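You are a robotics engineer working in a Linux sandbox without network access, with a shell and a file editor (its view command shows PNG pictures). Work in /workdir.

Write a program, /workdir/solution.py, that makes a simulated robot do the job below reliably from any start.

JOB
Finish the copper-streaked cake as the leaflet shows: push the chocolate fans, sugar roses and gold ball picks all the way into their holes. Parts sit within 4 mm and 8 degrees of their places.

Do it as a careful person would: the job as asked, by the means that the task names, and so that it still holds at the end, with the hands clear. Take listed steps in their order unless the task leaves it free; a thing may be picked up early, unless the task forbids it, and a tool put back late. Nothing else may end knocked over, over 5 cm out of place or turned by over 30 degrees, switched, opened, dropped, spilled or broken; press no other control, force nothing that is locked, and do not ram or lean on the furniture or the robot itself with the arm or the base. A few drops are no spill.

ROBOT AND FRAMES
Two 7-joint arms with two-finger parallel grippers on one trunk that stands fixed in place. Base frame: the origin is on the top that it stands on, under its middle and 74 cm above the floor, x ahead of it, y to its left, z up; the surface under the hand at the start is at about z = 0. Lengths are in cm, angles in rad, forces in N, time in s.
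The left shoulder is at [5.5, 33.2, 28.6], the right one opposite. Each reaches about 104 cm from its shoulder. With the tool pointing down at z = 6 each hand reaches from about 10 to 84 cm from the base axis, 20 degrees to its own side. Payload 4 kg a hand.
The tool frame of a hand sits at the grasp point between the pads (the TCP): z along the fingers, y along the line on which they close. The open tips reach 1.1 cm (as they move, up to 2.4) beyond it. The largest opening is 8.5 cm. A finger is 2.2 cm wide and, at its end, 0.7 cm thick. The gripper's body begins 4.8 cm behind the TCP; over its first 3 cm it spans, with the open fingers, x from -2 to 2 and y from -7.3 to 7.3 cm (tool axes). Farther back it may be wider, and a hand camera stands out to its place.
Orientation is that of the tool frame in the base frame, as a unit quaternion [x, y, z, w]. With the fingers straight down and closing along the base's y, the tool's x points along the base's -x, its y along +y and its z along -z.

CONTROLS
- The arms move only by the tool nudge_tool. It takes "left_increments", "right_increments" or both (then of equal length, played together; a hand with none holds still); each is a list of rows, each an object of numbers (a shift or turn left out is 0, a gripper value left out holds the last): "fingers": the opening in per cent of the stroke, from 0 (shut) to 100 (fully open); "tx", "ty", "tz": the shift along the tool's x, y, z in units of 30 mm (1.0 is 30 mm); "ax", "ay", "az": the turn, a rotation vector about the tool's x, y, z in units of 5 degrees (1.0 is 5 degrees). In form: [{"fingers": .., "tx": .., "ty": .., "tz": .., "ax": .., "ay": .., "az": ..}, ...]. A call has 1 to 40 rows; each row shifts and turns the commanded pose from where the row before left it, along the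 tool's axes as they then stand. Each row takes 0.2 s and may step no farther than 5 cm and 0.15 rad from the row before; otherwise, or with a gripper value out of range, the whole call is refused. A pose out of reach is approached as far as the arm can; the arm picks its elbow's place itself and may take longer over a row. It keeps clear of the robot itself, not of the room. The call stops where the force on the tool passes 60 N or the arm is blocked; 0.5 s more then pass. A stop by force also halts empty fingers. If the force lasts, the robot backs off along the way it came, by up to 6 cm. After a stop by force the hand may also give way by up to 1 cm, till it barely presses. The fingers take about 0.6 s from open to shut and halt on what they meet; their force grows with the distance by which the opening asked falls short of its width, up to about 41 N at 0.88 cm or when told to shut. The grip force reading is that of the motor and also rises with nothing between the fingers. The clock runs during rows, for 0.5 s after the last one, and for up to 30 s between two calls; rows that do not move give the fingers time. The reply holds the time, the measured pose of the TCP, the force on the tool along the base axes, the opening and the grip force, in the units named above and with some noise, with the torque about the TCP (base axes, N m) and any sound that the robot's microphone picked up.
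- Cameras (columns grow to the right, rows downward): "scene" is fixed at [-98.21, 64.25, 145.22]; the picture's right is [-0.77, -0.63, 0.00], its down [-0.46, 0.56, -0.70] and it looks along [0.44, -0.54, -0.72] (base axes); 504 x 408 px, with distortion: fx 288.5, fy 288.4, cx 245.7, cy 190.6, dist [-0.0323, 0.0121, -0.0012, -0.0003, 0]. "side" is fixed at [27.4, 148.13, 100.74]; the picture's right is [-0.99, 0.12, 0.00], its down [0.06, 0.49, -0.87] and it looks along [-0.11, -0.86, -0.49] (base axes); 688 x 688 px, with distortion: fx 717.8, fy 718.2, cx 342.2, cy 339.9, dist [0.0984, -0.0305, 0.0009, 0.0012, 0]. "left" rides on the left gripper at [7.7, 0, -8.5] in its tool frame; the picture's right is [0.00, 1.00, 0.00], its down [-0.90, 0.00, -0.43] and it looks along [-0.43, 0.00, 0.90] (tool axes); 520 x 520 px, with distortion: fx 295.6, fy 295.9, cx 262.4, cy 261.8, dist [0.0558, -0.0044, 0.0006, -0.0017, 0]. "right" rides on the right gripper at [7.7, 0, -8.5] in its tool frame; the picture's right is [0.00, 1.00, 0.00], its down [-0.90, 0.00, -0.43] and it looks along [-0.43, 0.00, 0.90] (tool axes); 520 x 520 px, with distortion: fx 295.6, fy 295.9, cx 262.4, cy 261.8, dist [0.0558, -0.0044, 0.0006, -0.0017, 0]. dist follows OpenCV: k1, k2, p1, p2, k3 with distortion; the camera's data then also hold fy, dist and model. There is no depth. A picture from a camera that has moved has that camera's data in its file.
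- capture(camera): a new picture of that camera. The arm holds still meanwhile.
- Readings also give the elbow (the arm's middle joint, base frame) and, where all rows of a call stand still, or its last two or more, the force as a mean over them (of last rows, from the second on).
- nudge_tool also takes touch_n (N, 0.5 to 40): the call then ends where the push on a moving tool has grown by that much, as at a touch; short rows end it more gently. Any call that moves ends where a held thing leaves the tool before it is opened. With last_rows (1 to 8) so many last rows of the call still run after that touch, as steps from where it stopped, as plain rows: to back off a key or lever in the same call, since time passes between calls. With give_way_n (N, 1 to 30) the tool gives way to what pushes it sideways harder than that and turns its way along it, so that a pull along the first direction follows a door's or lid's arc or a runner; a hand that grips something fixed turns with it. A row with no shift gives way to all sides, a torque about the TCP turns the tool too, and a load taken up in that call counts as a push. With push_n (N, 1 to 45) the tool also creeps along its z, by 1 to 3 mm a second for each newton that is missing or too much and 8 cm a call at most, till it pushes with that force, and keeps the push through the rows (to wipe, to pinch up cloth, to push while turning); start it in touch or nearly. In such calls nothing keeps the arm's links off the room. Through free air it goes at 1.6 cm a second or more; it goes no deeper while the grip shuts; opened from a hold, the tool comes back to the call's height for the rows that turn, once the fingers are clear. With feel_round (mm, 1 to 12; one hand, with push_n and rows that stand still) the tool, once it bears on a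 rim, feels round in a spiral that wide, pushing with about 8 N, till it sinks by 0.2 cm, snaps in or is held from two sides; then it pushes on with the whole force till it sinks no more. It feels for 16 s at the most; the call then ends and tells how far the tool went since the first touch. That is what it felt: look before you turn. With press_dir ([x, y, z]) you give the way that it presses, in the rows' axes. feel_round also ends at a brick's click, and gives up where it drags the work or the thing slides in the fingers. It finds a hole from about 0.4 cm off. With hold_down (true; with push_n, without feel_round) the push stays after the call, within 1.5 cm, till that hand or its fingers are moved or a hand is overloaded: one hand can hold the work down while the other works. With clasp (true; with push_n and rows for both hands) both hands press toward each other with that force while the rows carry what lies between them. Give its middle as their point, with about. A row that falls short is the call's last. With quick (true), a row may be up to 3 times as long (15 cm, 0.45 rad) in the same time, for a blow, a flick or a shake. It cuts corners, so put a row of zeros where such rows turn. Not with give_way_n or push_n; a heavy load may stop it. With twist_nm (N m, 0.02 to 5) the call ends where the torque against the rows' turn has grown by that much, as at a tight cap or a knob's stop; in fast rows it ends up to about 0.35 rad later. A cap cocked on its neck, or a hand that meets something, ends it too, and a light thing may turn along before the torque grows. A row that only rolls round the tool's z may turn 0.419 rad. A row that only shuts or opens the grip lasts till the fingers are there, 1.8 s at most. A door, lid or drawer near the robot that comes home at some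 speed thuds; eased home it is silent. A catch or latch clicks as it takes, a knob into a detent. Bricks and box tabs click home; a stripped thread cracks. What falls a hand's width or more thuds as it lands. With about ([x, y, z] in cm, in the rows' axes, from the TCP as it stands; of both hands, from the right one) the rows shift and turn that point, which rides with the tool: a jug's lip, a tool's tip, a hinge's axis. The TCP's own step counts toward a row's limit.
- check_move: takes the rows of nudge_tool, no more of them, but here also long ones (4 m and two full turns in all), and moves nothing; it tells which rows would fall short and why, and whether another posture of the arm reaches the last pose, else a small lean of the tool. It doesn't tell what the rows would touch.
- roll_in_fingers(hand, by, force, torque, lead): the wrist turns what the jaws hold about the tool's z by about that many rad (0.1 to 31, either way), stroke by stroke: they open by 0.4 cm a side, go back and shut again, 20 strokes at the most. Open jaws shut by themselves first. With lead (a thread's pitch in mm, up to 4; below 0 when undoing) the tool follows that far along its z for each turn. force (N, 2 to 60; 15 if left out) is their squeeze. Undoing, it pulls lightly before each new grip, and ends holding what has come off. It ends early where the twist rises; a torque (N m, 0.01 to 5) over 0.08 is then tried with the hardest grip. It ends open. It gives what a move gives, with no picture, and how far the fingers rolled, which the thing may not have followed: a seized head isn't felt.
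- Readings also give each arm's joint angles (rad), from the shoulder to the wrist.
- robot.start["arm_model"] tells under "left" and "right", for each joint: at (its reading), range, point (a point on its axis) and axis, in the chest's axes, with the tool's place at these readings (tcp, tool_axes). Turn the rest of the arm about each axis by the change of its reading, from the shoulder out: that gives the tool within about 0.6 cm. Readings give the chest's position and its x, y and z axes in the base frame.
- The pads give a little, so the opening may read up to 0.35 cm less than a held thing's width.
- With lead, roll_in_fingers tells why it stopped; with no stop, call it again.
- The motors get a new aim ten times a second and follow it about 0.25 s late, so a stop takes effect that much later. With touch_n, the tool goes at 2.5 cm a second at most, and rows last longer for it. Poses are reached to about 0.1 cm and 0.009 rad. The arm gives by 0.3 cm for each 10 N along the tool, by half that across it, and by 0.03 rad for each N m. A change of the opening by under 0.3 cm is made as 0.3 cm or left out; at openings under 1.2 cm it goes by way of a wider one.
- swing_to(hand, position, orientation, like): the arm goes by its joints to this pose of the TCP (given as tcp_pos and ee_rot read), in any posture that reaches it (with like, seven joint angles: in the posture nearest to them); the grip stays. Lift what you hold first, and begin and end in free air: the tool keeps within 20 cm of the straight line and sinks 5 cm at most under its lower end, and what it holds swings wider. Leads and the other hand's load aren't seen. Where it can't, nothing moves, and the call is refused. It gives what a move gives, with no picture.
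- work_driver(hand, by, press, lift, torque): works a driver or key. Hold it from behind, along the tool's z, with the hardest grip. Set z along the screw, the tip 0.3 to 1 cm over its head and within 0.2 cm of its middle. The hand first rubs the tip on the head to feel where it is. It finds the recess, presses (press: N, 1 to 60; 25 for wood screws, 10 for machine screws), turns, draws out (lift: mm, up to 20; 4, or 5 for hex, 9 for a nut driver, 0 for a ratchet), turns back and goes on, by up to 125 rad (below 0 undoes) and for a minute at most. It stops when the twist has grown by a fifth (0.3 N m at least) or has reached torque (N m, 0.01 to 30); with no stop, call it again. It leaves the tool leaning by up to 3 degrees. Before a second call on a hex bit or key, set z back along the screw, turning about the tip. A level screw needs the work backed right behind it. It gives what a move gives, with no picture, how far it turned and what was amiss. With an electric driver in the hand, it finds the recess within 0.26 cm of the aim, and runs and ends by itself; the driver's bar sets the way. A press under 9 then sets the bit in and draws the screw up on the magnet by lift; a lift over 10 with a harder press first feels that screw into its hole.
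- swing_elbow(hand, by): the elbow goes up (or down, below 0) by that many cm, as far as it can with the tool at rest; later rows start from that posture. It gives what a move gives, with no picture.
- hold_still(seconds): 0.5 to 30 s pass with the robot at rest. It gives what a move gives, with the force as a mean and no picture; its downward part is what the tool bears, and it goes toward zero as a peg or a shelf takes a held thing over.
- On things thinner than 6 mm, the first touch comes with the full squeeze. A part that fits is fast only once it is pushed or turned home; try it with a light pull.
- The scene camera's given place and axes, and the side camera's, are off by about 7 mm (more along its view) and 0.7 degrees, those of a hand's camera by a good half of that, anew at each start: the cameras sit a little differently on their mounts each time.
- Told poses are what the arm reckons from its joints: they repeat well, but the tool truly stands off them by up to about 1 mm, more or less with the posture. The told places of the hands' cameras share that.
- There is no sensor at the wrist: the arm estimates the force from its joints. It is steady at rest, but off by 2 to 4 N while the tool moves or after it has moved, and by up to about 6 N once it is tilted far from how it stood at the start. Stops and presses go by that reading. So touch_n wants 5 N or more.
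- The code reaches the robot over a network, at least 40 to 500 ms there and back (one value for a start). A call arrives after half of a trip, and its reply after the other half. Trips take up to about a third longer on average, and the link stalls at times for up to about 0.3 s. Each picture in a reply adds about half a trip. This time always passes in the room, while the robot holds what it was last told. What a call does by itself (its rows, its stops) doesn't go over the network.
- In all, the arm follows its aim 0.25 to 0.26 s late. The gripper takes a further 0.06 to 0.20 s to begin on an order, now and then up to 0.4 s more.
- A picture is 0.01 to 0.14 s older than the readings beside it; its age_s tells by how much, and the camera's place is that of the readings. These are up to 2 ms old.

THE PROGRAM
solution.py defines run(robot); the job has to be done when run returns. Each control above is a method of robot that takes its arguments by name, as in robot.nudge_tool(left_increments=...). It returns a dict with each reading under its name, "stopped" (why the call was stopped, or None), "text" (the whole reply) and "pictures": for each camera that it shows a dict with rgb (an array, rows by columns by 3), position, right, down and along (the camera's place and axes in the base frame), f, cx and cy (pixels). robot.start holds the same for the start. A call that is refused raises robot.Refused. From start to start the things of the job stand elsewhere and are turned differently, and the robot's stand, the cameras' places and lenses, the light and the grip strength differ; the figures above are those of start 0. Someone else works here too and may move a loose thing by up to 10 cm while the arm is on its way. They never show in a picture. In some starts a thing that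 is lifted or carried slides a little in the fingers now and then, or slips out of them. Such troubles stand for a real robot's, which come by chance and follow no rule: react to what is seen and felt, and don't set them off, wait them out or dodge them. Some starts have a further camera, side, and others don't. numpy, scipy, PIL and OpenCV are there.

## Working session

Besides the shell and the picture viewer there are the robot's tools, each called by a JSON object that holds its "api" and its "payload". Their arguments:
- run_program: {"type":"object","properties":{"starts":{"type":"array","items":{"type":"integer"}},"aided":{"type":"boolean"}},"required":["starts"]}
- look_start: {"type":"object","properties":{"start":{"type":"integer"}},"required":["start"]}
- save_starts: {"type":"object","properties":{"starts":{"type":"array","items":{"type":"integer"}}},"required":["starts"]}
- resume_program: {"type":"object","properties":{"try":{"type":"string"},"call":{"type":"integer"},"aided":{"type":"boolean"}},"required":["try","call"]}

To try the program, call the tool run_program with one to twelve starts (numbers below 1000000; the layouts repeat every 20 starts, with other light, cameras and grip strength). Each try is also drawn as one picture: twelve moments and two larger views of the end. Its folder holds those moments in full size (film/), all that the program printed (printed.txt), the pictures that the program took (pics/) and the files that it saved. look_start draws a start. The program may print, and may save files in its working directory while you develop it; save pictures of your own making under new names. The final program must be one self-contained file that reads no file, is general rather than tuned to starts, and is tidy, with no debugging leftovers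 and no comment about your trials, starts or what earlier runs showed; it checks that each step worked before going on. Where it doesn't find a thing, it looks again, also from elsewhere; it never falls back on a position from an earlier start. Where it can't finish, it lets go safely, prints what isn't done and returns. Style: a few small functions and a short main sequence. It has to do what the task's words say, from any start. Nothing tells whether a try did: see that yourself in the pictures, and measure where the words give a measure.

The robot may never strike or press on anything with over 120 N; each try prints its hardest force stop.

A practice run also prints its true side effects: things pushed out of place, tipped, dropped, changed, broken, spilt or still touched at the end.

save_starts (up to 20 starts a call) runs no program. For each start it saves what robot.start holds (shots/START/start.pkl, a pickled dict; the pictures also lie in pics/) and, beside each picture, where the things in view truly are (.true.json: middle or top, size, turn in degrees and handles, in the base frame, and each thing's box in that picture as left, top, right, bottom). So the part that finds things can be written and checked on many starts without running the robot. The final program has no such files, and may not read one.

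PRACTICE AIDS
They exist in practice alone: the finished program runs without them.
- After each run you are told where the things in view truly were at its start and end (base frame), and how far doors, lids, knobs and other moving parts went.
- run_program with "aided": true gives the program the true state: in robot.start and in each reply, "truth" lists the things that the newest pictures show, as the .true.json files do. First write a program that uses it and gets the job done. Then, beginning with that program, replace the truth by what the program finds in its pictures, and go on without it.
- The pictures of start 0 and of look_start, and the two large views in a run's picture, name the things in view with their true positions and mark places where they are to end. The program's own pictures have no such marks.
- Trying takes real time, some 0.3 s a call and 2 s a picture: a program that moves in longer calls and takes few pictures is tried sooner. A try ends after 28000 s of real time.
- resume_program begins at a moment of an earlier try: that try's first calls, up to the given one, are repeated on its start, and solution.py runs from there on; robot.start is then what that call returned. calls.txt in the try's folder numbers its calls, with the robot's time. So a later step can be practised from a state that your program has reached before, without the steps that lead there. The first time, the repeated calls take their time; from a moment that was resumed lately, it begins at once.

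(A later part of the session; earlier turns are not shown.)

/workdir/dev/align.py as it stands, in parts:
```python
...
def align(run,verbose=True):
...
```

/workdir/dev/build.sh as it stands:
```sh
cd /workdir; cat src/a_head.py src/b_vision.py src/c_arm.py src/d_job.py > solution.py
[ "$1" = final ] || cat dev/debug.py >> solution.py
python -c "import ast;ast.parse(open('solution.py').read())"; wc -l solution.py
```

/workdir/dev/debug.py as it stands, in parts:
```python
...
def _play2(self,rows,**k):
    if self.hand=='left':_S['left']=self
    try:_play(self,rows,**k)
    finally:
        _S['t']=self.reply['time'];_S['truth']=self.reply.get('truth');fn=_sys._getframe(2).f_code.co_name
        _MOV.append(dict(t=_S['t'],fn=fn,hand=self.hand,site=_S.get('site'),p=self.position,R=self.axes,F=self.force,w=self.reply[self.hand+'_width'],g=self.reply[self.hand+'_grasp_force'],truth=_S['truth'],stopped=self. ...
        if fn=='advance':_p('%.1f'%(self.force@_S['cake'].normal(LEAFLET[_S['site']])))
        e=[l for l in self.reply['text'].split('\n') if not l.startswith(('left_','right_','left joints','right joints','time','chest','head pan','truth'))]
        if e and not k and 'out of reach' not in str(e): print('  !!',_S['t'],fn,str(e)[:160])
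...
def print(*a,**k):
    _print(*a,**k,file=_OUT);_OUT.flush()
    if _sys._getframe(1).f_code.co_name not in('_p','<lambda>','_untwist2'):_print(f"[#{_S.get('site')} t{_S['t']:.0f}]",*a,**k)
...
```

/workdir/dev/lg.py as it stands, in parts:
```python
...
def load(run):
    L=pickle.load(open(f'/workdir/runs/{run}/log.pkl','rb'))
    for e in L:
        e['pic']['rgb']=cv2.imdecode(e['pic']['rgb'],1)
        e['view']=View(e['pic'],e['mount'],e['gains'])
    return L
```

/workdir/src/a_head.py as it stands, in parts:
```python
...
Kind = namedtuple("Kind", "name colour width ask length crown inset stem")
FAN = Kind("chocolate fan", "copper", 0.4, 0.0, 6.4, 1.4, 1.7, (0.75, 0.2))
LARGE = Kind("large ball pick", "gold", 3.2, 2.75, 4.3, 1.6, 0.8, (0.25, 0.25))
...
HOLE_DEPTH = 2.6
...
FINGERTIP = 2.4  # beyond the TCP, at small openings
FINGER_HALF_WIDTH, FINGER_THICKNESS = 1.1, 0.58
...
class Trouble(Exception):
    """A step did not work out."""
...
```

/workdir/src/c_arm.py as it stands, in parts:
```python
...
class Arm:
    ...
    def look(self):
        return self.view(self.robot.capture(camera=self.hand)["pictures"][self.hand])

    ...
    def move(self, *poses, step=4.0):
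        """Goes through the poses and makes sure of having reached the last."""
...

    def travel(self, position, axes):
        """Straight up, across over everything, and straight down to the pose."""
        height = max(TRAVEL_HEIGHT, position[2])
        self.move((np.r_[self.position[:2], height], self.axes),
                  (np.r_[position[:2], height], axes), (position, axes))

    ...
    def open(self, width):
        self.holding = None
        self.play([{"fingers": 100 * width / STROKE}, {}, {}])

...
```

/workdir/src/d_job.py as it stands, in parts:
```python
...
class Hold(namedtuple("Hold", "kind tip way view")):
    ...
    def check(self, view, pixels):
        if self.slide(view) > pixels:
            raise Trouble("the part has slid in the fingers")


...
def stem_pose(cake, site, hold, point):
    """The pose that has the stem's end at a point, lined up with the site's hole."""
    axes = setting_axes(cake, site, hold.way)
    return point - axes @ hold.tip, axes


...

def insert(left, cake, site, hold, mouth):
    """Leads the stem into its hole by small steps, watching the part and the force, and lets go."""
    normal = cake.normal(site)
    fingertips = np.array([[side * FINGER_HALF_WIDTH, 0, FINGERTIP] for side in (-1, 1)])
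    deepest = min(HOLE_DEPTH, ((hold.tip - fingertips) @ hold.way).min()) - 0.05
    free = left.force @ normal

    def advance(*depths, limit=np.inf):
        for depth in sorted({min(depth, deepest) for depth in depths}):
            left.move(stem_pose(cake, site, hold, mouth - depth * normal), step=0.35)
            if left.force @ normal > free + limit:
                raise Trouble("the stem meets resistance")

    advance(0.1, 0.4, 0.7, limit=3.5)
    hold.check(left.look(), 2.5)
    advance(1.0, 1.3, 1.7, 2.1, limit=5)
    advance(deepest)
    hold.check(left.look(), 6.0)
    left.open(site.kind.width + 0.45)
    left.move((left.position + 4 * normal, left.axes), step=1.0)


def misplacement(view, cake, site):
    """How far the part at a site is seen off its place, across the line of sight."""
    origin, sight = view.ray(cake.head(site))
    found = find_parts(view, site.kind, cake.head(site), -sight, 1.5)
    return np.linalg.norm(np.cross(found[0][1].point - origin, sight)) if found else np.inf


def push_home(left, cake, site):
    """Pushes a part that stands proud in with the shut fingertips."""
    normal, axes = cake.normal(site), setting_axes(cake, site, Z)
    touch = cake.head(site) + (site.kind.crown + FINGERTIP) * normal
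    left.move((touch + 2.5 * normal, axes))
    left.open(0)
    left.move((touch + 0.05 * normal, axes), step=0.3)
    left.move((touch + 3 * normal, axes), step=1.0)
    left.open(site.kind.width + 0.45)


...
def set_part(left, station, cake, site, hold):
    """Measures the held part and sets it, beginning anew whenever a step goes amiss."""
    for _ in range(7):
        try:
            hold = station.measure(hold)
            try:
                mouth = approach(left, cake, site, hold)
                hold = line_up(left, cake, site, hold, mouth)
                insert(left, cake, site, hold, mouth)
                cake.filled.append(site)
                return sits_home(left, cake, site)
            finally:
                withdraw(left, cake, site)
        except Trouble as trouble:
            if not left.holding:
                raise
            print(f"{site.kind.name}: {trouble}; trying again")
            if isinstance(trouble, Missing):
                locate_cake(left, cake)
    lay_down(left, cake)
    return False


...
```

```bash
cd /workdir; python - <<'E'
s=open('src/a_head.py').read()
s=s.replace("6.4, 1.4, 1.7, (0.75","6.4, 1.4, 2.3, (0.75")
open('src/a_head.py','w').write(s)
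s=open('src/c_arm.py').read()
s=s.replace('''    def travel(self''','''    def creep(self, poses, normal, limit):
        """Goes from pose to pose. Returns whether the force along the normal kept to the limit."""
        for pose in poses:
            self.move(pose, step=0.35)
            if self.force @ normal > limit:
                return False
        return True

    def travel(self''')
open('src/c_arm.py','w').write(s)
s=open('src/d_job.py').read()
a=s.index('def insert');b=s.index('def misplacement')
s=s[:a]+'''def insert(left, cake, site, hold, mouth):
    """Leads the stem in by small steps, and lets go where it is home or binds well inside."""
    normal = cake.normal(site)
    corner = np.array([FINGER_HALF_WIDTH, site.kind.width / 2 + FINGER_THICKNESS])
    bare = (hold.tip - FINGERTIP * Z) @ hold.way - corner @ abs(hold.way[:2])
    deepest = min(HOLE_DEPTH - 0.05, bare - 0.1)
    depths = [depth for depth in (0.1, 0.4, 0.7, 1.0, 1.3, 1.7, 2.1) if depth < deepest] + [deepest]
    poses = [stem_pose(cake, site, hold, mouth - depth * normal) for depth in depths]
    free = left.force @ normal
    if not left.creep(poses[:3], normal, free + 3.5):
        raise Trouble("the stem meets resistance")
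    hold.check(left.look(), 2.5)
    left.creep(poses[3:], normal, free + 4.5)
    hold.check(left.look(), 15)
    left.open(site.kind.width + 0.45)
    left.move((left.position + 4 * normal, left.axes), step=1.0)


'''+s[b:]
s=s.replace('''    left.move((touch + 0.05 * normal, axes), step=0.3)
''','''    poses = [(touch + gap * normal, axes) for gap in np.linspace(2, 0, 9)]
    left.creep(poses, normal, left.force @ normal + 5)
''')
s=s.replace("    for _ in range(7):\n        try:\n            hold = station","    for _ in range(10):\n        try:\n            hold = station")
open('src/d_job.py','w').write(s)
s=open('dev/debug.py').read()
s=s.replace("if fn=='advance'","if fn=='creep'")
open('dev/debug.py','w').write(s)
s=open('dev/align.py').read()
s=s.replace("'advance'","'creep'")
open('dev/align.py','w').write(s)
E
sh dev/build.sh
cat > dev/res.py <<'E'
"""Judge runs from the logged truth: last seen pose of each part relative to the cake."""
exec(open('/workdir/dev/lg.py').read())
for run in sys.argv[1:]:
    M=pickle.load(open(f'/workdir/runs/{run}/mov.pkl','rb'))
    F=max(np.linalg.norm(m['F']) for m in M if m['fn'] in('creep',))
    t=open(f'/workdir/runs/{run}/trace.txt').read()
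    print(run,'t',M[-1]['t'],'maxF insert %.1f'%F,'follow',t.count('FOLLOW'),'retry',t.count('trying again'),'push',t.count('PUSH'),'notdone',t.count('Not done'))
E
```

```text
1069 solution.py
```

{"api": "run_program", "payload": {"starts": [18,19,20,22,24,27,29,31], "aided": true}}

```text
start 18: the program ran to its end; ended at 682 s after 487 calls; force stops 0; side effects: none; picture: runs/020_start18/film.png
truly, at the start (base frame, cm): copper-streaked cake middle [29.2, 30.0, 10.4], turned -90.0 degrees; copper chocolate fan middle [24.1, 7.0, 5.3], turned -90.0 degrees; copper chocolate fan middle [24.1, -2.0, 5.3], turned -90.0 degrees; large gold ball pick middle [23.9, 65.1, 4.3], turned -90.0 degrees; large gold ball pick middle [24.0, 58.1, 4.3], turned -90.0 degrees; white sugar rose middle [18.4, 9.5, 3.9], turned -90.0 degrees; pink sugar rose middle [18.6, 2.6, 3.9], turned -90.0 degrees; pink sugar rose middle [18.6, -4.4, 3.9], turned -90.0 degrees; small gold ball pick middle [23.9, 51.0, 3.7], turned -90.0 degrees; small gold ball pick middle [18.5, 49.1, 3.7], turned -90.0 degrees; small gold ball pick middle [18.5, 54.9, 3.7], turned -90.0 degrees; small gold ball pick middle [18.5, 60.7, 3.7], turned -90.0 degrees; small gold ball pick middle [18.5, 66.5, 3.7], turned -90.0 degrees; cake topper leaflet middle [59.4, -3.6, 13.3], turned -90.0 degrees; low turntable platter middle [29.2, 30.0, 3.7], turned to -0.0 degrees (shut 0.0, open 360.0); cake topper board middle [31.7, 30.0, 1.7], turned -90.0 degrees
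truly, at the end (base frame, cm): copper-streaked cake middle [29.2, 30.0, 10.4], turned -89.0 degrees; copper chocolate fan middle [35.0, 26.8, 17.8], turned -117.0 degrees; copper chocolate fan middle [35.0, 33.4, 17.8], turned -60.0 degrees; large gold ball pick middle [30.3, 36.8, 16.8], turned -89.0 degrees; large gold ball pick middle [30.4, 27.7, 16.8], turned -89.0 degrees; white sugar rose middle [30.2, 32.3, 16.4], turned -84.0 degrees; pink sugar rose middle [30.0, 23.1, 16.4], turned -82.0 degrees; pink sugar rose middle [25.3, 35.8, 16.4], turned -81.0 degrees; small gold ball pick middle [21.8, 32.4, 16.2], turned -89.0 degrees; small gold ball pick middle [20.2, 25.8, 12.2], turned -64.0 degrees; small gold ball pick middle [19.8, 33.6, 9.8], turned -109.0 degrees; small gold ball pick middle [25.3, 24.5, 16.2], turned -88.0 degrees; small gold ball pick middle [25.4, 30.7, 16.2], turned -87.0 degrees; low turntable platter middle [29.2, 30.0, 3.7], turned to 0.9 degrees (shut 0.0, open 360.0); cake topper board middle [31.7, 30.0, 1.7], turned -90.0 degrees; cake topper leaflet middle [59.4, -3.6, 13.3], turned -90.0 degrees
truly, parts that move: low turntable platter turns from 0 (shut) to 360 (open) degrees: -0 at the start, -79 to 1.9 on the way, 0.9 at the end
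[#5 t301] pink rose: the part has slid in the fingers; trying again

start 19: the program ran to its end; ended at 915 s after 617 calls; force stops 0; side effects: none; picture: runs/020_start19/film.png
truly, at the start (base frame, cm): copper-streaked cake middle [29.2, 30.0, 10.4], turned -90.0 degrees; copper chocolate fan middle [24.1, 7.0, 5.3], turned -90.0 degrees; copper chocolate fan middle [24.1, -2.0, 5.3], turned -90.0 degrees; large gold ball pick middle [23.9, 65.1, 4.3], turned -90.0 degrees; large gold ball pick middle [24.0, 58.1, 4.3], turned -90.0 degrees; white sugar rose middle [18.4, 9.5, 3.9], turned -90.0 degrees; pink sugar rose middle [18.6, 2.6, 3.9], turned -90.0 degrees; pink sugar rose middle [18.6, -4.4, 3.9], turned -90.0 degrees; small gold ball pick middle [23.9, 51.0, 3.7], turned -90.0 degrees; small gold ball pick middle [18.5, 49.1, 3.7], turned -90.0 degrees; small gold ball pick middle [18.5, 54.9, 3.7], turned -90.0 degrees; small gold ball pick middle [18.5, 60.7, 3.7], turned -90.0 degrees; small gold ball pick middle [18.5, 66.5, 3.7], turned -90.0 degrees; cake topper leaflet middle [60.9, -4.3, 13.3], turned -89.0 degrees; low turntable platter middle [29.2, 30.0, 3.7], turned to -0.0 degrees (shut 0.0, open 360.0); cake topper board middle [31.7, 30.0, 1.7], turned -90.0 degrees
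truly, at the end (base frame, cm): copper-streaked cake middle [29.2, 30.0, 10.4], turned -89.0 degrees; copper chocolate fan middle [35.0, 26.7, 17.8], turned -117.0 degrees; copper chocolate fan middle [34.9, 33.4, 17.8], turned -61.0 degrees; large gold ball pick middle [30.3, 36.8, 16.8], turned -91.0 degrees; large gold ball pick middle [30.4, 27.7, 16.8], turned -92.0 degrees; white sugar rose middle [30.2, 32.3, 16.4], turned -92.0 degrees; pink sugar rose middle [29.9, 23.1, 16.4], turned -91.0 degrees; pink sugar rose middle [25.3, 35.8, 16.4], turned -90.0 degrees; small gold ball pick middle [21.7, 32.5, 16.2], turned -91.0 degrees; small gold ball pick middle [20.1, 25.8, 12.2], turned -63.0 degrees; small gold ball pick middle [19.7, 33.7, 9.8], turned -111.0 degrees; small gold ball pick middle [25.3, 24.5, 16.2], turned -91.0 degrees; small gold ball pick middle [25.4, 30.8, 16.2], turned -90.0 degrees; low turntable platter middle [29.2, 30.0, 3.7], turned to 0.7 degrees (shut 0.0, open 360.0); cake topper board middle [31.7, 30.0, 1.7], turned -90.0 degrees; cake topper leaflet middle [60.9, -4.3, 13.3], turned -89.0 degrees
truly, parts that move: low turntable platter turns from 0 (shut) to 360 (open) degrees: -0 at the start, -77.2 to 2.8 on the way, 0.7 at the end
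[#10 t590] small ball pick: the part has slid in the fingers; trying again
[#10 t637] small ball pick: the part has slid in the fingers; trying again
[#10 t677] small ball pick: the stem meets resistance; trying again
[#10 t722] small ball pick: the part has slid in the fingers; trying again
[#10 t768] small ball pick: the part has slid in the fingers; trying again

start 20: the program ran to its end; ended at 755 s after 514 calls; force stops 0; side effects: none; picture: runs/020_start20/film.png
truly, at the start (base frame, cm): copper-streaked cake middle [29.2, 30.0, 10.4], turned -90.0 degrees; copper chocolate fan middle [24.1, 7.0, 5.3], turned -90.0 degrees; copper chocolate fan middle [24.1, -2.0, 5.3], turned -90.0 degrees; large gold ball pick middle [23.9, 65.1, 4.3], turned -90.0 degrees; large gold ball pick middle [24.0, 58.1, 4.3], turned -90.0 degrees; white sugar rose middle [18.4, 9.5, 3.9], turned -90.0 degrees; pink sugar rose middle [18.6, 2.6, 3.9], turned -90.0 degrees; pink sugar rose middle [18.6, -4.4, 3.9], turned -90.0 degrees; small gold ball pick middle [23.9, 51.0, 3.7], turned -90.0 degrees; small gold ball pick middle [18.5, 49.1, 3.7], turned -90.0 degrees; small gold ball pick middle [18.5, 54.9, 3.7], turned -90.0 degrees; small gold ball pick middle [18.5, 60.7, 3.7], turned -90.0 degrees; small gold ball pick middle [18.5, 66.5, 3.7], turned -90.0 degrees; cake topper leaflet middle [60.0, -5.4, 13.3], turned -89.0 degrees; low turntable platter middle [29.2, 30.0, 3.7], turned to -0.0 degrees (shut 0.0, open 360.0); cake topper board middle [31.7, 30.0, 1.7], turned -90.0 degrees
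truly, at the end (base frame, cm): copper-streaked cake middle [29.2, 30.0, 10.4], turned -90.0 degrees; copper chocolate fan middle [35.0, 26.7, 17.8], turned -119.0 degrees; copper chocolate fan middle [35.0, 33.3, 17.8], turned -62.0 degrees; large gold ball pick middle [30.4, 36.8, 16.8], turned -91.0 degrees; large gold ball pick middle [30.3, 27.7, 16.8], turned -90.0 degrees; white sugar rose middle [30.2, 32.3, 16.4], turned -93.0 degrees; pink sugar rose middle [29.8, 23.1, 16.4], turned -92.0 degrees; pink sugar rose middle [25.4, 35.8, 16.4], turned -90.0 degrees; small gold ball pick middle [21.8, 32.6, 16.2], turned -96.0 degrees; small gold ball pick middle [20.1, 26.0, 12.2], turned -65.0 degrees; small gold ball pick middle [19.9, 33.8, 9.8], turned -109.0 degrees; small gold ball pick middle [25.2, 24.6, 16.2], turned -93.0 degrees; small gold ball pick middle [25.4, 30.8, 16.2], turned -94.0 degrees; low turntable platter middle [29.2, 30.0, 3.7], turned to -0.2 degrees (shut 0.0, open 360.0); cake topper board middle [31.7, 30.0, 1.7], turned -90.0 degrees; cake topper leaflet middle [60.0, -5.4, 13.3], turned -89.0 degrees
truly, parts that move: low turntable platter turns from 0 (shut) to 360 (open) degrees: -0 at the start, -77.5 to 3.5 on the way, -0.2 at the end
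[#11 t683] small ball pick: the stem meets resistance; trying again

start 22: the program ran to its end; ended at 780 s after 505 calls; force stops 0; side effects: none; picture: runs/020_start22/film.png
truly, at the start (base frame, cm): copper-streaked cake middle [29.2, 30.0, 10.4], turned -90.0 degrees; copper chocolate fan middle [24.1, 7.0, 5.3], turned -90.0 degrees; copper chocolate fan middle [24.1, -2.0, 5.3], turned -90.0 degrees; large gold ball pick middle [23.9, 65.1, 4.3], turned -90.0 degrees; large gold ball pick middle [24.0, 58.1, 4.3], turned -90.0 degrees; white sugar rose middle [18.4, 9.5, 3.9], turned -90.0 degrees; pink sugar rose middle [18.6, 2.6, 3.9], turned -90.0 degrees; pink sugar rose middle [18.6, -4.4, 3.9], turned -90.0 degrees; small gold ball pick middle [23.9, 51.0, 3.7], turned -90.0 degrees; small gold ball pick middle [18.5, 49.1, 3.7], turned -90.0 degrees; small gold ball pick middle [18.5, 54.9, 3.7], turned -90.0 degrees; small gold ball pick middle [18.5, 60.7, 3.7], turned -90.0 degrees; small gold ball pick middle [18.5, 66.5, 3.7], turned -90.0 degrees; cake topper leaflet middle [60.9, -8.2, 13.3], turned -90.0 degrees; low turntable platter middle [29.2, 30.0, 3.7], turned to -0.0 degrees (shut 0.0, open 360.0); cake topper board middle [31.7, 30.0, 1.7], turned -90.0 degrees
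truly, at the end (base frame, cm): copper-streaked cake middle [29.3, 30.0, 10.4], turned -88.0 degrees; copper chocolate fan middle [35.1, 26.9, 17.8], turned -116.0 degrees; copper chocolate fan middle [34.9, 33.5, 17.8], turned -60.0 degrees; large gold ball pick middle [30.3, 36.9, 16.8], turned -88.0 degrees; large gold ball pick middle [30.6, 27.8, 16.8], turned -90.0 degrees; white sugar rose middle [30.2, 32.4, 16.4], turned -94.0 degrees; pink sugar rose middle [30.1, 23.2, 16.4], turned -93.0 degrees; pink sugar rose middle [25.2, 35.7, 16.4], turned -89.0 degrees; small gold ball pick middle [21.7, 32.4, 16.2], turned -96.0 degrees; small gold ball pick middle [20.4, 25.7, 12.2], turned -62.0 degrees; small gold ball pick middle [20.0, 33.5, 9.8], turned -110.0 degrees; small gold ball pick middle [25.5, 24.5, 16.2], turned -92.0 degrees; small gold ball pick middle [25.4, 30.7, 16.2], turned -103.0 degrees; low turntable platter middle [29.2, 30.0, 3.7], turned to 1.9 degrees (shut 0.0, open 360.0); cake topper board middle [31.7, 30.0, 1.7], turned -90.0 degrees; cake topper leaflet middle [60.9, -8.2, 13.3], turned -90.0 degrees
truly, parts that move: low turntable platter turns from 0 (shut) to 360 (open) degrees: -0 at the start, -76.7 to 5.9 on the way, 1.9 at the end
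[#1 t152] chocolate fan: the stem meets resistance; trying again

start 24: the program ran to its end; ended at 844 s after 473 calls; force stops 0; side effects: none; picture: runs/020_start24/film.png
truly, at the start (base frame, cm): copper-streaked cake middle [29.2, 30.0, 10.4], turned -90.0 degrees; copper chocolate fan middle [24.1, 7.0, 5.3], turned -90.0 degrees; copper chocolate fan middle [24.1, -2.0, 5.3], turned -90.0 degrees; large gold ball pick middle [23.9, 65.1, 4.3], turned -90.0 degrees; large gold ball pick middle [24.0, 58.1, 4.3], turned -90.0 degrees; white sugar rose middle [18.4, 9.5, 3.9], turned -90.0 degrees; pink sugar rose middle [18.6, 2.6, 3.9], turned -90.0 degrees; pink sugar rose middle [18.6, -4.4, 3.9], turned -90.0 degrees; small gold ball pick middle [23.9, 51.0, 3.7], turned -90.0 degrees; small gold ball pick middle [18.5, 49.1, 3.7], turned -90.0 degrees; small gold ball pick middle [18.5, 54.9, 3.7], turned -90.0 degrees; small gold ball pick middle [18.5, 60.7, 3.7], turned -90.0 degrees; small gold ball pick middle [18.5, 66.5, 3.7], turned -90.0 degrees; cake topper leaflet middle [60.0, -1.1, 13.3], turned -90.0 degrees; low turntable platter middle [29.2, 30.0, 3.7], turned to -0.0 degrees (shut 0.0, open 360.0); cake topper board middle [31.7, 30.0, 1.7], turned -90.0 degrees
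truly, at the end (base frame, cm): copper-streaked cake middle [29.1, 30.0, 10.4], turned -91.0 degrees; copper chocolate fan middle [34.9, 26.5, 17.8], turned -119.0 degrees; copper chocolate fan middle [35.0, 33.2, 17.8], turned -62.0 degrees; large gold ball pick middle [30.5, 36.8, 16.8], turned -91.0 degrees; large gold ball pick middle [30.2, 27.7, 16.8], turned -91.0 degrees; white sugar rose middle [30.2, 32.3, 16.4], turned -89.0 degrees; pink sugar rose middle [29.6, 23.1, 16.4], turned -91.0 degrees; pink sugar rose middle [25.4, 35.9, 16.4], turned -93.0 degrees; small gold ball pick middle [21.8, 32.7, 16.2], turned -92.0 degrees; small gold ball pick middle [19.7, 26.0, 12.2], turned -65.0 degrees; small gold ball pick middle [20.0, 33.9, 9.8], turned -112.0 degrees; small gold ball pick middle [25.0, 24.6, 16.2], turned -91.0 degrees; small gold ball pick middle [25.4, 30.9, 16.2], turned -92.0 degrees; low turntable platter middle [29.2, 30.0, 3.7], turned to -1.2 degrees (shut 0.0, open 360.0); cake topper board middle [31.7, 30.0, 1.7], turned -90.0 degrees; cake topper leaflet middle [60.0, -1.1, 13.3], turned -90.0 degrees
truly, parts that move: low turntable platter turns from 0 (shut) to 360 (open) degrees: -0 at the start, -77.2 to 0.9 on the way, -1.2 at the end
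[#0 t105] chocolate fan: the part has slid in the fingers; trying again

start 27: the program ran to its end; ended at 688 s after 477 calls; force stops 0; side effects: none; picture: runs/020_start27/film.png
truly, at the start (base frame, cm): copper-streaked cake middle [29.2, 30.0, 10.4], turned -90.0 degrees; copper chocolate fan middle [24.1, 7.0, 5.3], turned -90.0 degrees; copper chocolate fan middle [24.1, -2.0, 5.3], turned -90.0 degrees; large gold ball pick middle [23.9, 65.1, 4.3], turned -90.0 degrees; large gold ball pick middle [24.0, 58.1, 4.3], turned -90.0 degrees; white sugar rose middle [18.4, 9.5, 3.9], turned -90.0 degrees; pink sugar rose middle [18.6, 2.6, 3.9], turned -90.0 degrees; pink sugar rose middle [18.6, -4.4, 3.9], turned -90.0 degrees; small gold ball pick middle [23.9, 51.0, 3.7], turned -90.0 degrees; small gold ball pick middle [18.5, 49.1, 3.7], turned -90.0 degrees; small gold ball pick middle [18.5, 54.9, 3.7], turned -90.0 degrees; small gold ball pick middle [18.5, 60.7, 3.7], turned -90.0 degrees; small gold ball pick middle [18.5, 66.5, 3.7], turned -90.0 degrees; cake topper leaflet middle [60.0, -5.0, 13.3], turned -90.0 degrees; low turntable platter middle [29.2, 30.0, 3.7], turned to -0.0 degrees (shut 0.0, open 360.0); low turntable middle [29.2, 30.0, 2.1], turned -90.0 degrees
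truly, at the end (base frame, cm): copper-streaked cake middle [29.2, 30.0, 10.4], turned -90.0 degrees; copper chocolate fan middle [35.0, 26.7, 17.8], turned -118.0 degrees; copper chocolate fan middle [35.0, 33.3, 17.8], turned -62.0 degrees; large gold ball pick middle [30.3, 36.9, 16.8], turned -91.0 degrees; large gold ball pick middle [30.4, 27.8, 16.8], turned -92.0 degrees; white sugar rose middle [30.1, 32.4, 16.4], turned -81.0 degrees; pink sugar rose middle [29.8, 23.1, 16.4], turned -89.0 degrees; pink sugar rose middle [25.3, 35.9, 16.4], turned -87.0 degrees; small gold ball pick middle [21.8, 32.6, 16.2], turned -90.0 degrees; small gold ball pick middle [19.9, 25.9, 12.2], turned -66.0 degrees; small gold ball pick middle [19.8, 33.8, 9.8], turned -109.0 degrees; small gold ball pick middle [25.2, 24.6, 16.2], turned -89.0 degrees; small gold ball pick middle [25.4, 30.8, 16.2], turned -90.0 degrees; low turntable platter middle [29.2, 30.0, 3.7], turned to 0.1 degrees (shut 0.0, open 360.0); low turntable middle [29.2, 30.0, 2.1], turned -90.0 degrees; cake topper board middle [31.7, 30.0, 1.7], turned -90.0 degrees
truly, parts that move: low turntable platter turns from 0 (shut) to 360 (open) degrees: -0 at the start, -77.8 to 0.6 on the way, 0.1 at the end

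start 29: the program ran to its end; ended at 649 s after 478 calls; force stops 0; side effects: none; picture: runs/020_start29/film.png
truly, at the start (base frame, cm): copper-streaked cake middle [29.2, 30.0, 10.4], turned -90.0 degrees; copper chocolate fan middle [24.1, 7.0, 5.3], turned -90.0 degrees; copper chocolate fan middle [24.1, -2.0, 5.3], turned -90.0 degrees; large gold ball pick middle [23.9, 65.1, 4.3], turned -90.0 degrees; large gold ball pick middle [24.0, 58.1, 4.3], turned -90.0 degrees; white sugar rose middle [18.4, 9.5, 3.9], turned -90.0 degrees; pink sugar rose middle [18.6, 2.6, 3.9], turned -90.0 degrees; pink sugar rose middle [18.6, -4.4, 3.9], turned -90.0 degrees; small gold ball pick middle [23.9, 51.0, 3.7], turned -90.0 degrees; small gold ball pick middle [18.5, 49.1, 3.7], turned -90.0 degrees; small gold ball pick middle [18.5, 54.9, 3.7], turned -90.0 degrees; small gold ball pick middle [18.5, 60.7, 3.7], turned -90.0 degrees; small gold ball pick middle [18.5, 66.5, 3.7], turned -90.0 degrees; cake topper leaflet middle [60.0, -5.5, 13.3], turned -89.0 degrees; low turntable platter middle [29.2, 30.0, 3.7], turned to -0.0 degrees (shut 0.0, open 360.0); cake topper board middle [31.7, 30.0, 1.7], turned -90.0 degrees
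truly, at the end (base frame, cm): copper-streaked cake middle [29.1, 30.0, 10.4], turned -90.0 degrees; copper chocolate fan middle [35.0, 26.7, 17.8], turned -118.0 degrees; copper chocolate fan middle [34.9, 33.3, 17.8], turned -62.0 degrees; large gold ball pick middle [30.3, 36.7, 16.8], turned -89.0 degrees; large gold ball pick middle [30.4, 27.6, 16.8], turned -90.0 degrees; white sugar rose middle [30.2, 32.3, 16.4], turned -88.0 degrees; pink sugar rose middle [29.8, 23.0, 16.4], turned -87.0 degrees; pink sugar rose middle [25.3, 35.7, 16.4], turned -89.0 degrees; small gold ball pick middle [21.8, 32.5, 16.2], turned -93.0 degrees; small gold ball pick middle [20.0, 25.8, 12.2], turned -64.0 degrees; small gold ball pick middle [25.2, 24.5, 16.2], turned -90.0 degrees; small gold ball pick middle [25.4, 30.8, 16.2], turned -86.0 degrees; low turntable platter middle [29.2, 30.0, 3.7], turned to 0.4 degrees (shut 0.0, open 360.0); cake topper board middle [31.7, 30.0, 1.7], turned -90.0 degrees; cake topper leaflet middle [60.0, -5.5, 13.3], turned -89.0 degrees
truly, parts that move: low turntable platter turns from 0 (shut) to 360 (open) degrees: -0 at the start, -78.3 to 1.7 on the way, 0.4 at the end

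start 31: the program ran to its end; ended at 700 s after 466 calls; force stops 0; side effects: none; picture: runs/020_start31/film.png
truly, at the start (base frame, cm): copper-streaked cake middle [29.2, 30.0, 10.4], turned -90.0 degrees; copper chocolate fan middle [24.1, 7.0, 5.3], turned -90.0 degrees; copper chocolate fan middle [24.1, -2.0, 5.3], turned -90.0 degrees; large gold ball pick middle [23.9, 65.1, 4.3], turned -90.0 degrees; large gold ball pick middle [24.0, 58.1, 4.3], turned -90.0 degrees; white sugar rose middle [18.4, 9.5, 3.9], turned -90.0 degrees; pink sugar rose middle [18.6, 2.6, 3.9], turned -90.0 degrees; pink sugar rose middle [18.6, -4.4, 3.9], turned -90.0 degrees; small gold ball pick middle [23.9, 51.0, 3.7], turned -90.0 degrees; small gold ball pick middle [18.5, 49.1, 3.7], turned -90.0 degrees; small gold ball pick middle [18.5, 54.9, 3.7], turned -90.0 degrees; small gold ball pick middle [18.5, 60.7, 3.7], turned -90.0 degrees; small gold ball pick middle [18.5, 66.5, 3.7], turned -90.0 degrees; cake topper leaflet middle [59.8, -3.8, 13.3], turned -90.0 degrees; low turntable platter middle [29.2, 30.0, 3.7], turned to -0.0 degrees (shut 0.0, open 360.0); cake topper board middle [31.7, 30.0, 1.7], turned -90.0 degrees
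truly, at the end (base frame, cm): copper-streaked cake middle [29.2, 30.0, 10.4], turned -90.0 degrees; copper chocolate fan middle [35.0, 26.7, 17.8], turned -118.0 degrees; copper chocolate fan middle [35.0, 33.3, 17.8], turned -62.0 degrees; large gold ball pick middle [30.4, 36.8, 16.8], turned -90.0 degrees; large gold ball pick middle [30.3, 27.7, 16.8], turned -92.0 degrees; white sugar rose middle [30.2, 32.3, 16.4], turned -89.0 degrees; pink sugar rose middle [29.8, 23.0, 16.4], turned -90.0 degrees; pink sugar rose middle [25.4, 35.8, 16.4], turned -90.0 degrees; small gold ball pick middle [21.8, 32.6, 16.2], turned -90.0 degrees; small gold ball pick middle [20.0, 25.9, 12.2], turned -66.0 degrees; small gold ball pick middle [19.9, 33.7, 9.8], turned -111.0 degrees; small gold ball pick middle [25.2, 24.6, 16.2], turned -90.0 degrees; small gold ball pick middle [25.4, 30.8, 16.2], turned -89.0 degrees; low turntable platter middle [29.2, 30.0, 3.7], turned to -0.0 degrees (shut 0.0, open 360.0); cake topper board middle [31.7, 30.0, 1.7], turned -90.0 degrees; cake topper leaflet middle [59.8, -3.8, 13.3], turned -90.0 degrees
truly, parts that move: low turntable platter turns from 0 (shut) to 360 (open) degrees: -0 at the start, -76.9 to 1.1 on the way, -0 at the end
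```

```bash
cd /workdir; wc -l src/*.py solution.py; cat src/a_head.py; ls runs
```

```text
  141 src/a_head.py
  217 src/b_vision.py
  118 src/c_arm.py
  521 src/d_job.py
 1069 solution.py
 2066 total
"""Decorate the cake as its leaflet shows.

The left hand does the work and finds things with its own camera. The right hand's camera
measures how each part's stem lies in the fingers. Lengths are in cm, angles in degrees.
"""
from collections import namedtuple
from copy import copy

import cv2
import numpy as np
from scipy import ndimage
from scipy.optimize import least_squares
from scipy.spatial.transform import Rotation

X, Y, Z = np.eye(3)

# ---------------------------------------------------------------- the job, as on the leaflet

# width: across the fingers; ask: the opening that holds it without harm; length: from the
# gripped point to the stem's end; crown: from that point to the top; inset: of that point
# behind the fingertips; stem: half the size of the stem along the tool's x and y.
Kind = namedtuple("Kind", "name colour width ask length crown inset stem")
FAN = Kind("chocolate fan", "copper", 0.4, 0.0, 6.4, 1.4, 2.3, (0.75, 0.2))
LARGE = Kind("large ball pick", "gold", 3.2, 2.75, 4.3, 1.6, 0.8, (0.25, 0.25))
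SMALL = Kind("small ball pick", "gold", 2.0, 1.58, 3.7, 1.0, 0.65, (0.25, 0.25))
PINK = Kind("pink rose", "pink", 3.3, 2.8, 4.3, 0.8, 1.0, (0.25, 0.25))
WHITE = Kind("white rose", "white", 3.3, 2.8, 4.3, 0.8, 1.0, (0.25, 0.25))
BALLS = (LARGE, SMALL)

# hole: from the middle of the cake's top, with the fans toward x; yaw: of the hand, such that
# the fingers pass between the parts set before (None for the holes in the cake's side).
Site = namedtuple("Site", "kind hole yaw")
LEAFLET = [
    Site(FAN, (5.8, 3.3, 0), -242),
    Site(FAN, (5.8, -3.3, 0), -298),
    Site(LARGE, (1.2, 6.8, 0), -195),
    Site(LARGE, (1.2, -2.3, 0), -195),
    Site(WHITE, (1.0, 2.3, 0), -127),
    Site(PINK, (-3.8, 5.8, 0), -187),
    Site(PINK, (0.6, -6.9, 0), -127),
    Site(SMALL, (-3.8, 0.8, 0), -125),
    Site(SMALL, (-4.0, -5.4, 0), -190),
    Site(SMALL, (-7.4, 2.6, 0), -168),
    Site(SMALL, (-9.47, 3.83, -6.7), None),
    Site(SMALL, (-9.34, -4.16, -4.3), None),
]
TOP_SITES = [site for site in LEAFLET if site.yaw is not None]
SIDE_SITES = [site for site in LEAFLET if site.yaw is None]

CAKE_WIDTH = 20.0
CAKE_HEIGHT = 16.5  # of its top over the table: a first guess, then measured
HOLE_DEPTH = 2.6
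FAN_CORNER = 0.6  # height of a fan's corners over its gripped point
RIM_RADIUS, RIM_DROP = 13.3, 12.4  # the turntable's rim, from the middle of the cake's top
RACK_FLOOR = -15.15  # height of the stems' ends in the racks, from the cake's top
STATION = (9.0, -34.0, -8.5)  # from there too: free air over the bare board, right of the cake
LAY_BY = (10.0, 27.0, -15.2)  # and just over the bare board, left of the cake

# ---------------------------------------------------------------- the robot

FINGERTIP = 2.4  # beyond the TCP, at small openings
FINGER_HALF_WIDTH, FINGER_THICKNESS = 1.1, 0.58
FINGER_CORNER = np.array([1.1, 0.0, 2.07])  # where the rounded tips end, as the hand's camera sees it
STROKE = 8.5
LENS = np.array([7.68, 0.0, -8.45])  # a hand camera's place in its tool frame
TRAVEL_HEIGHT = 29.5  # clears the decorated cake below and the shelf above
UPRIGHT_REACH = np.array([14.5, 27.0])  # of the left hand, with its upper arm standing upright
RIGHT_ASIDE = np.array([36.0, -16.0, TRAVEL_HEIGHT])  # out of the left hand's way
STATION_LEAN = 25.0  # of a stem toward the right camera, so that the fingers do not hide it
SIDE_AZIMUTH, RIM_AZIMUTH = 104.0, 43.0  # where the left hand can work at the side and the rim


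class Trouble(Exception):
    """A step did not work out."""


class Slipped(Trouble):
    """The part has left the fingers."""


class Missing(Trouble):
    """Something is not where it was expected."""


class Lacking(Trouble):
    """A search of the whole table has not turned up the part."""


# ---------------------------------------------------------------- geometry

def unit(vector):
    return vector / np.linalg.norm(vector)


def distance(one, other):
    return np.linalg.norm(one - other)


def wrap(angle):
    return (angle + 180) % 360 - 180


def azimuth(vector):
    return np.degrees(np.arctan2(vector[1], vector[0]))


def spin(vector):
    """The rotation matrix of a rotation vector given in degrees."""
    return Rotation.from_rotvec(vector, degrees=True).as_matrix()


def turn_between(start, end):
    """The shortest rotation vector that takes one direction to another."""
    axis = np.cross(start, end)
    sine = np.linalg.norm(axis)
    return axis * np.degrees(np.arctan2(sine, start @ end)) / max(sine, 1e-9)


def facing(yaw, pitch=0.0, roll=0.0):
    """Tool axes with the fingers down; pitch leans the wrist toward the camera's side."""
    lean = Rotation.from_euler("ZYX", [yaw, -pitch, roll], degrees=True)
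    return lean.as_matrix() @ np.diag([-1.0, 1.0, -1.0])


def plane_axes(normal):
    """Two unit vectors across a normal, as rows; x and y for a level plane."""
    return spin(turn_between(Z, normal)).T[:2]


def nearest_point(rays):
    """The point nearest to rays given as (origin, direction)."""
    across = [np.eye(3) - np.outer(way, way) for _, way in rays]
    return np.linalg.solve(sum(across), sum(a @ origin for a, (origin, _) in zip(across, rays)))


def viewpoint(target, axes, distance, off_axis=11.0):
    """The pose from which a hand's camera has the target in sight, clear of the fingers."""
    sight = axes @ spin(-off_axis * Y) @ Z
    return target - distance * sight - axes @ LENS, axes


003_start0
004_start0
005_start0
006_start0
007_start0
008_start1
009_start2
009_start3
009_start4
009_start5
009_start6
009_start7
010_start8
011_start0
012_start10
012_start11
012_start7
012_start9
013_start10
014_start10
014_start12
015_start12
016_start12
016_start13
016_start14
016_start15
016_start16
016_start17
017_start14
017_start16
017_start17
018_start14
019_start14
019_start16
019_start17
020_start18
020_start19
020_start20
020_start22
020_start24
020_start27
020_start29
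020_start31
```

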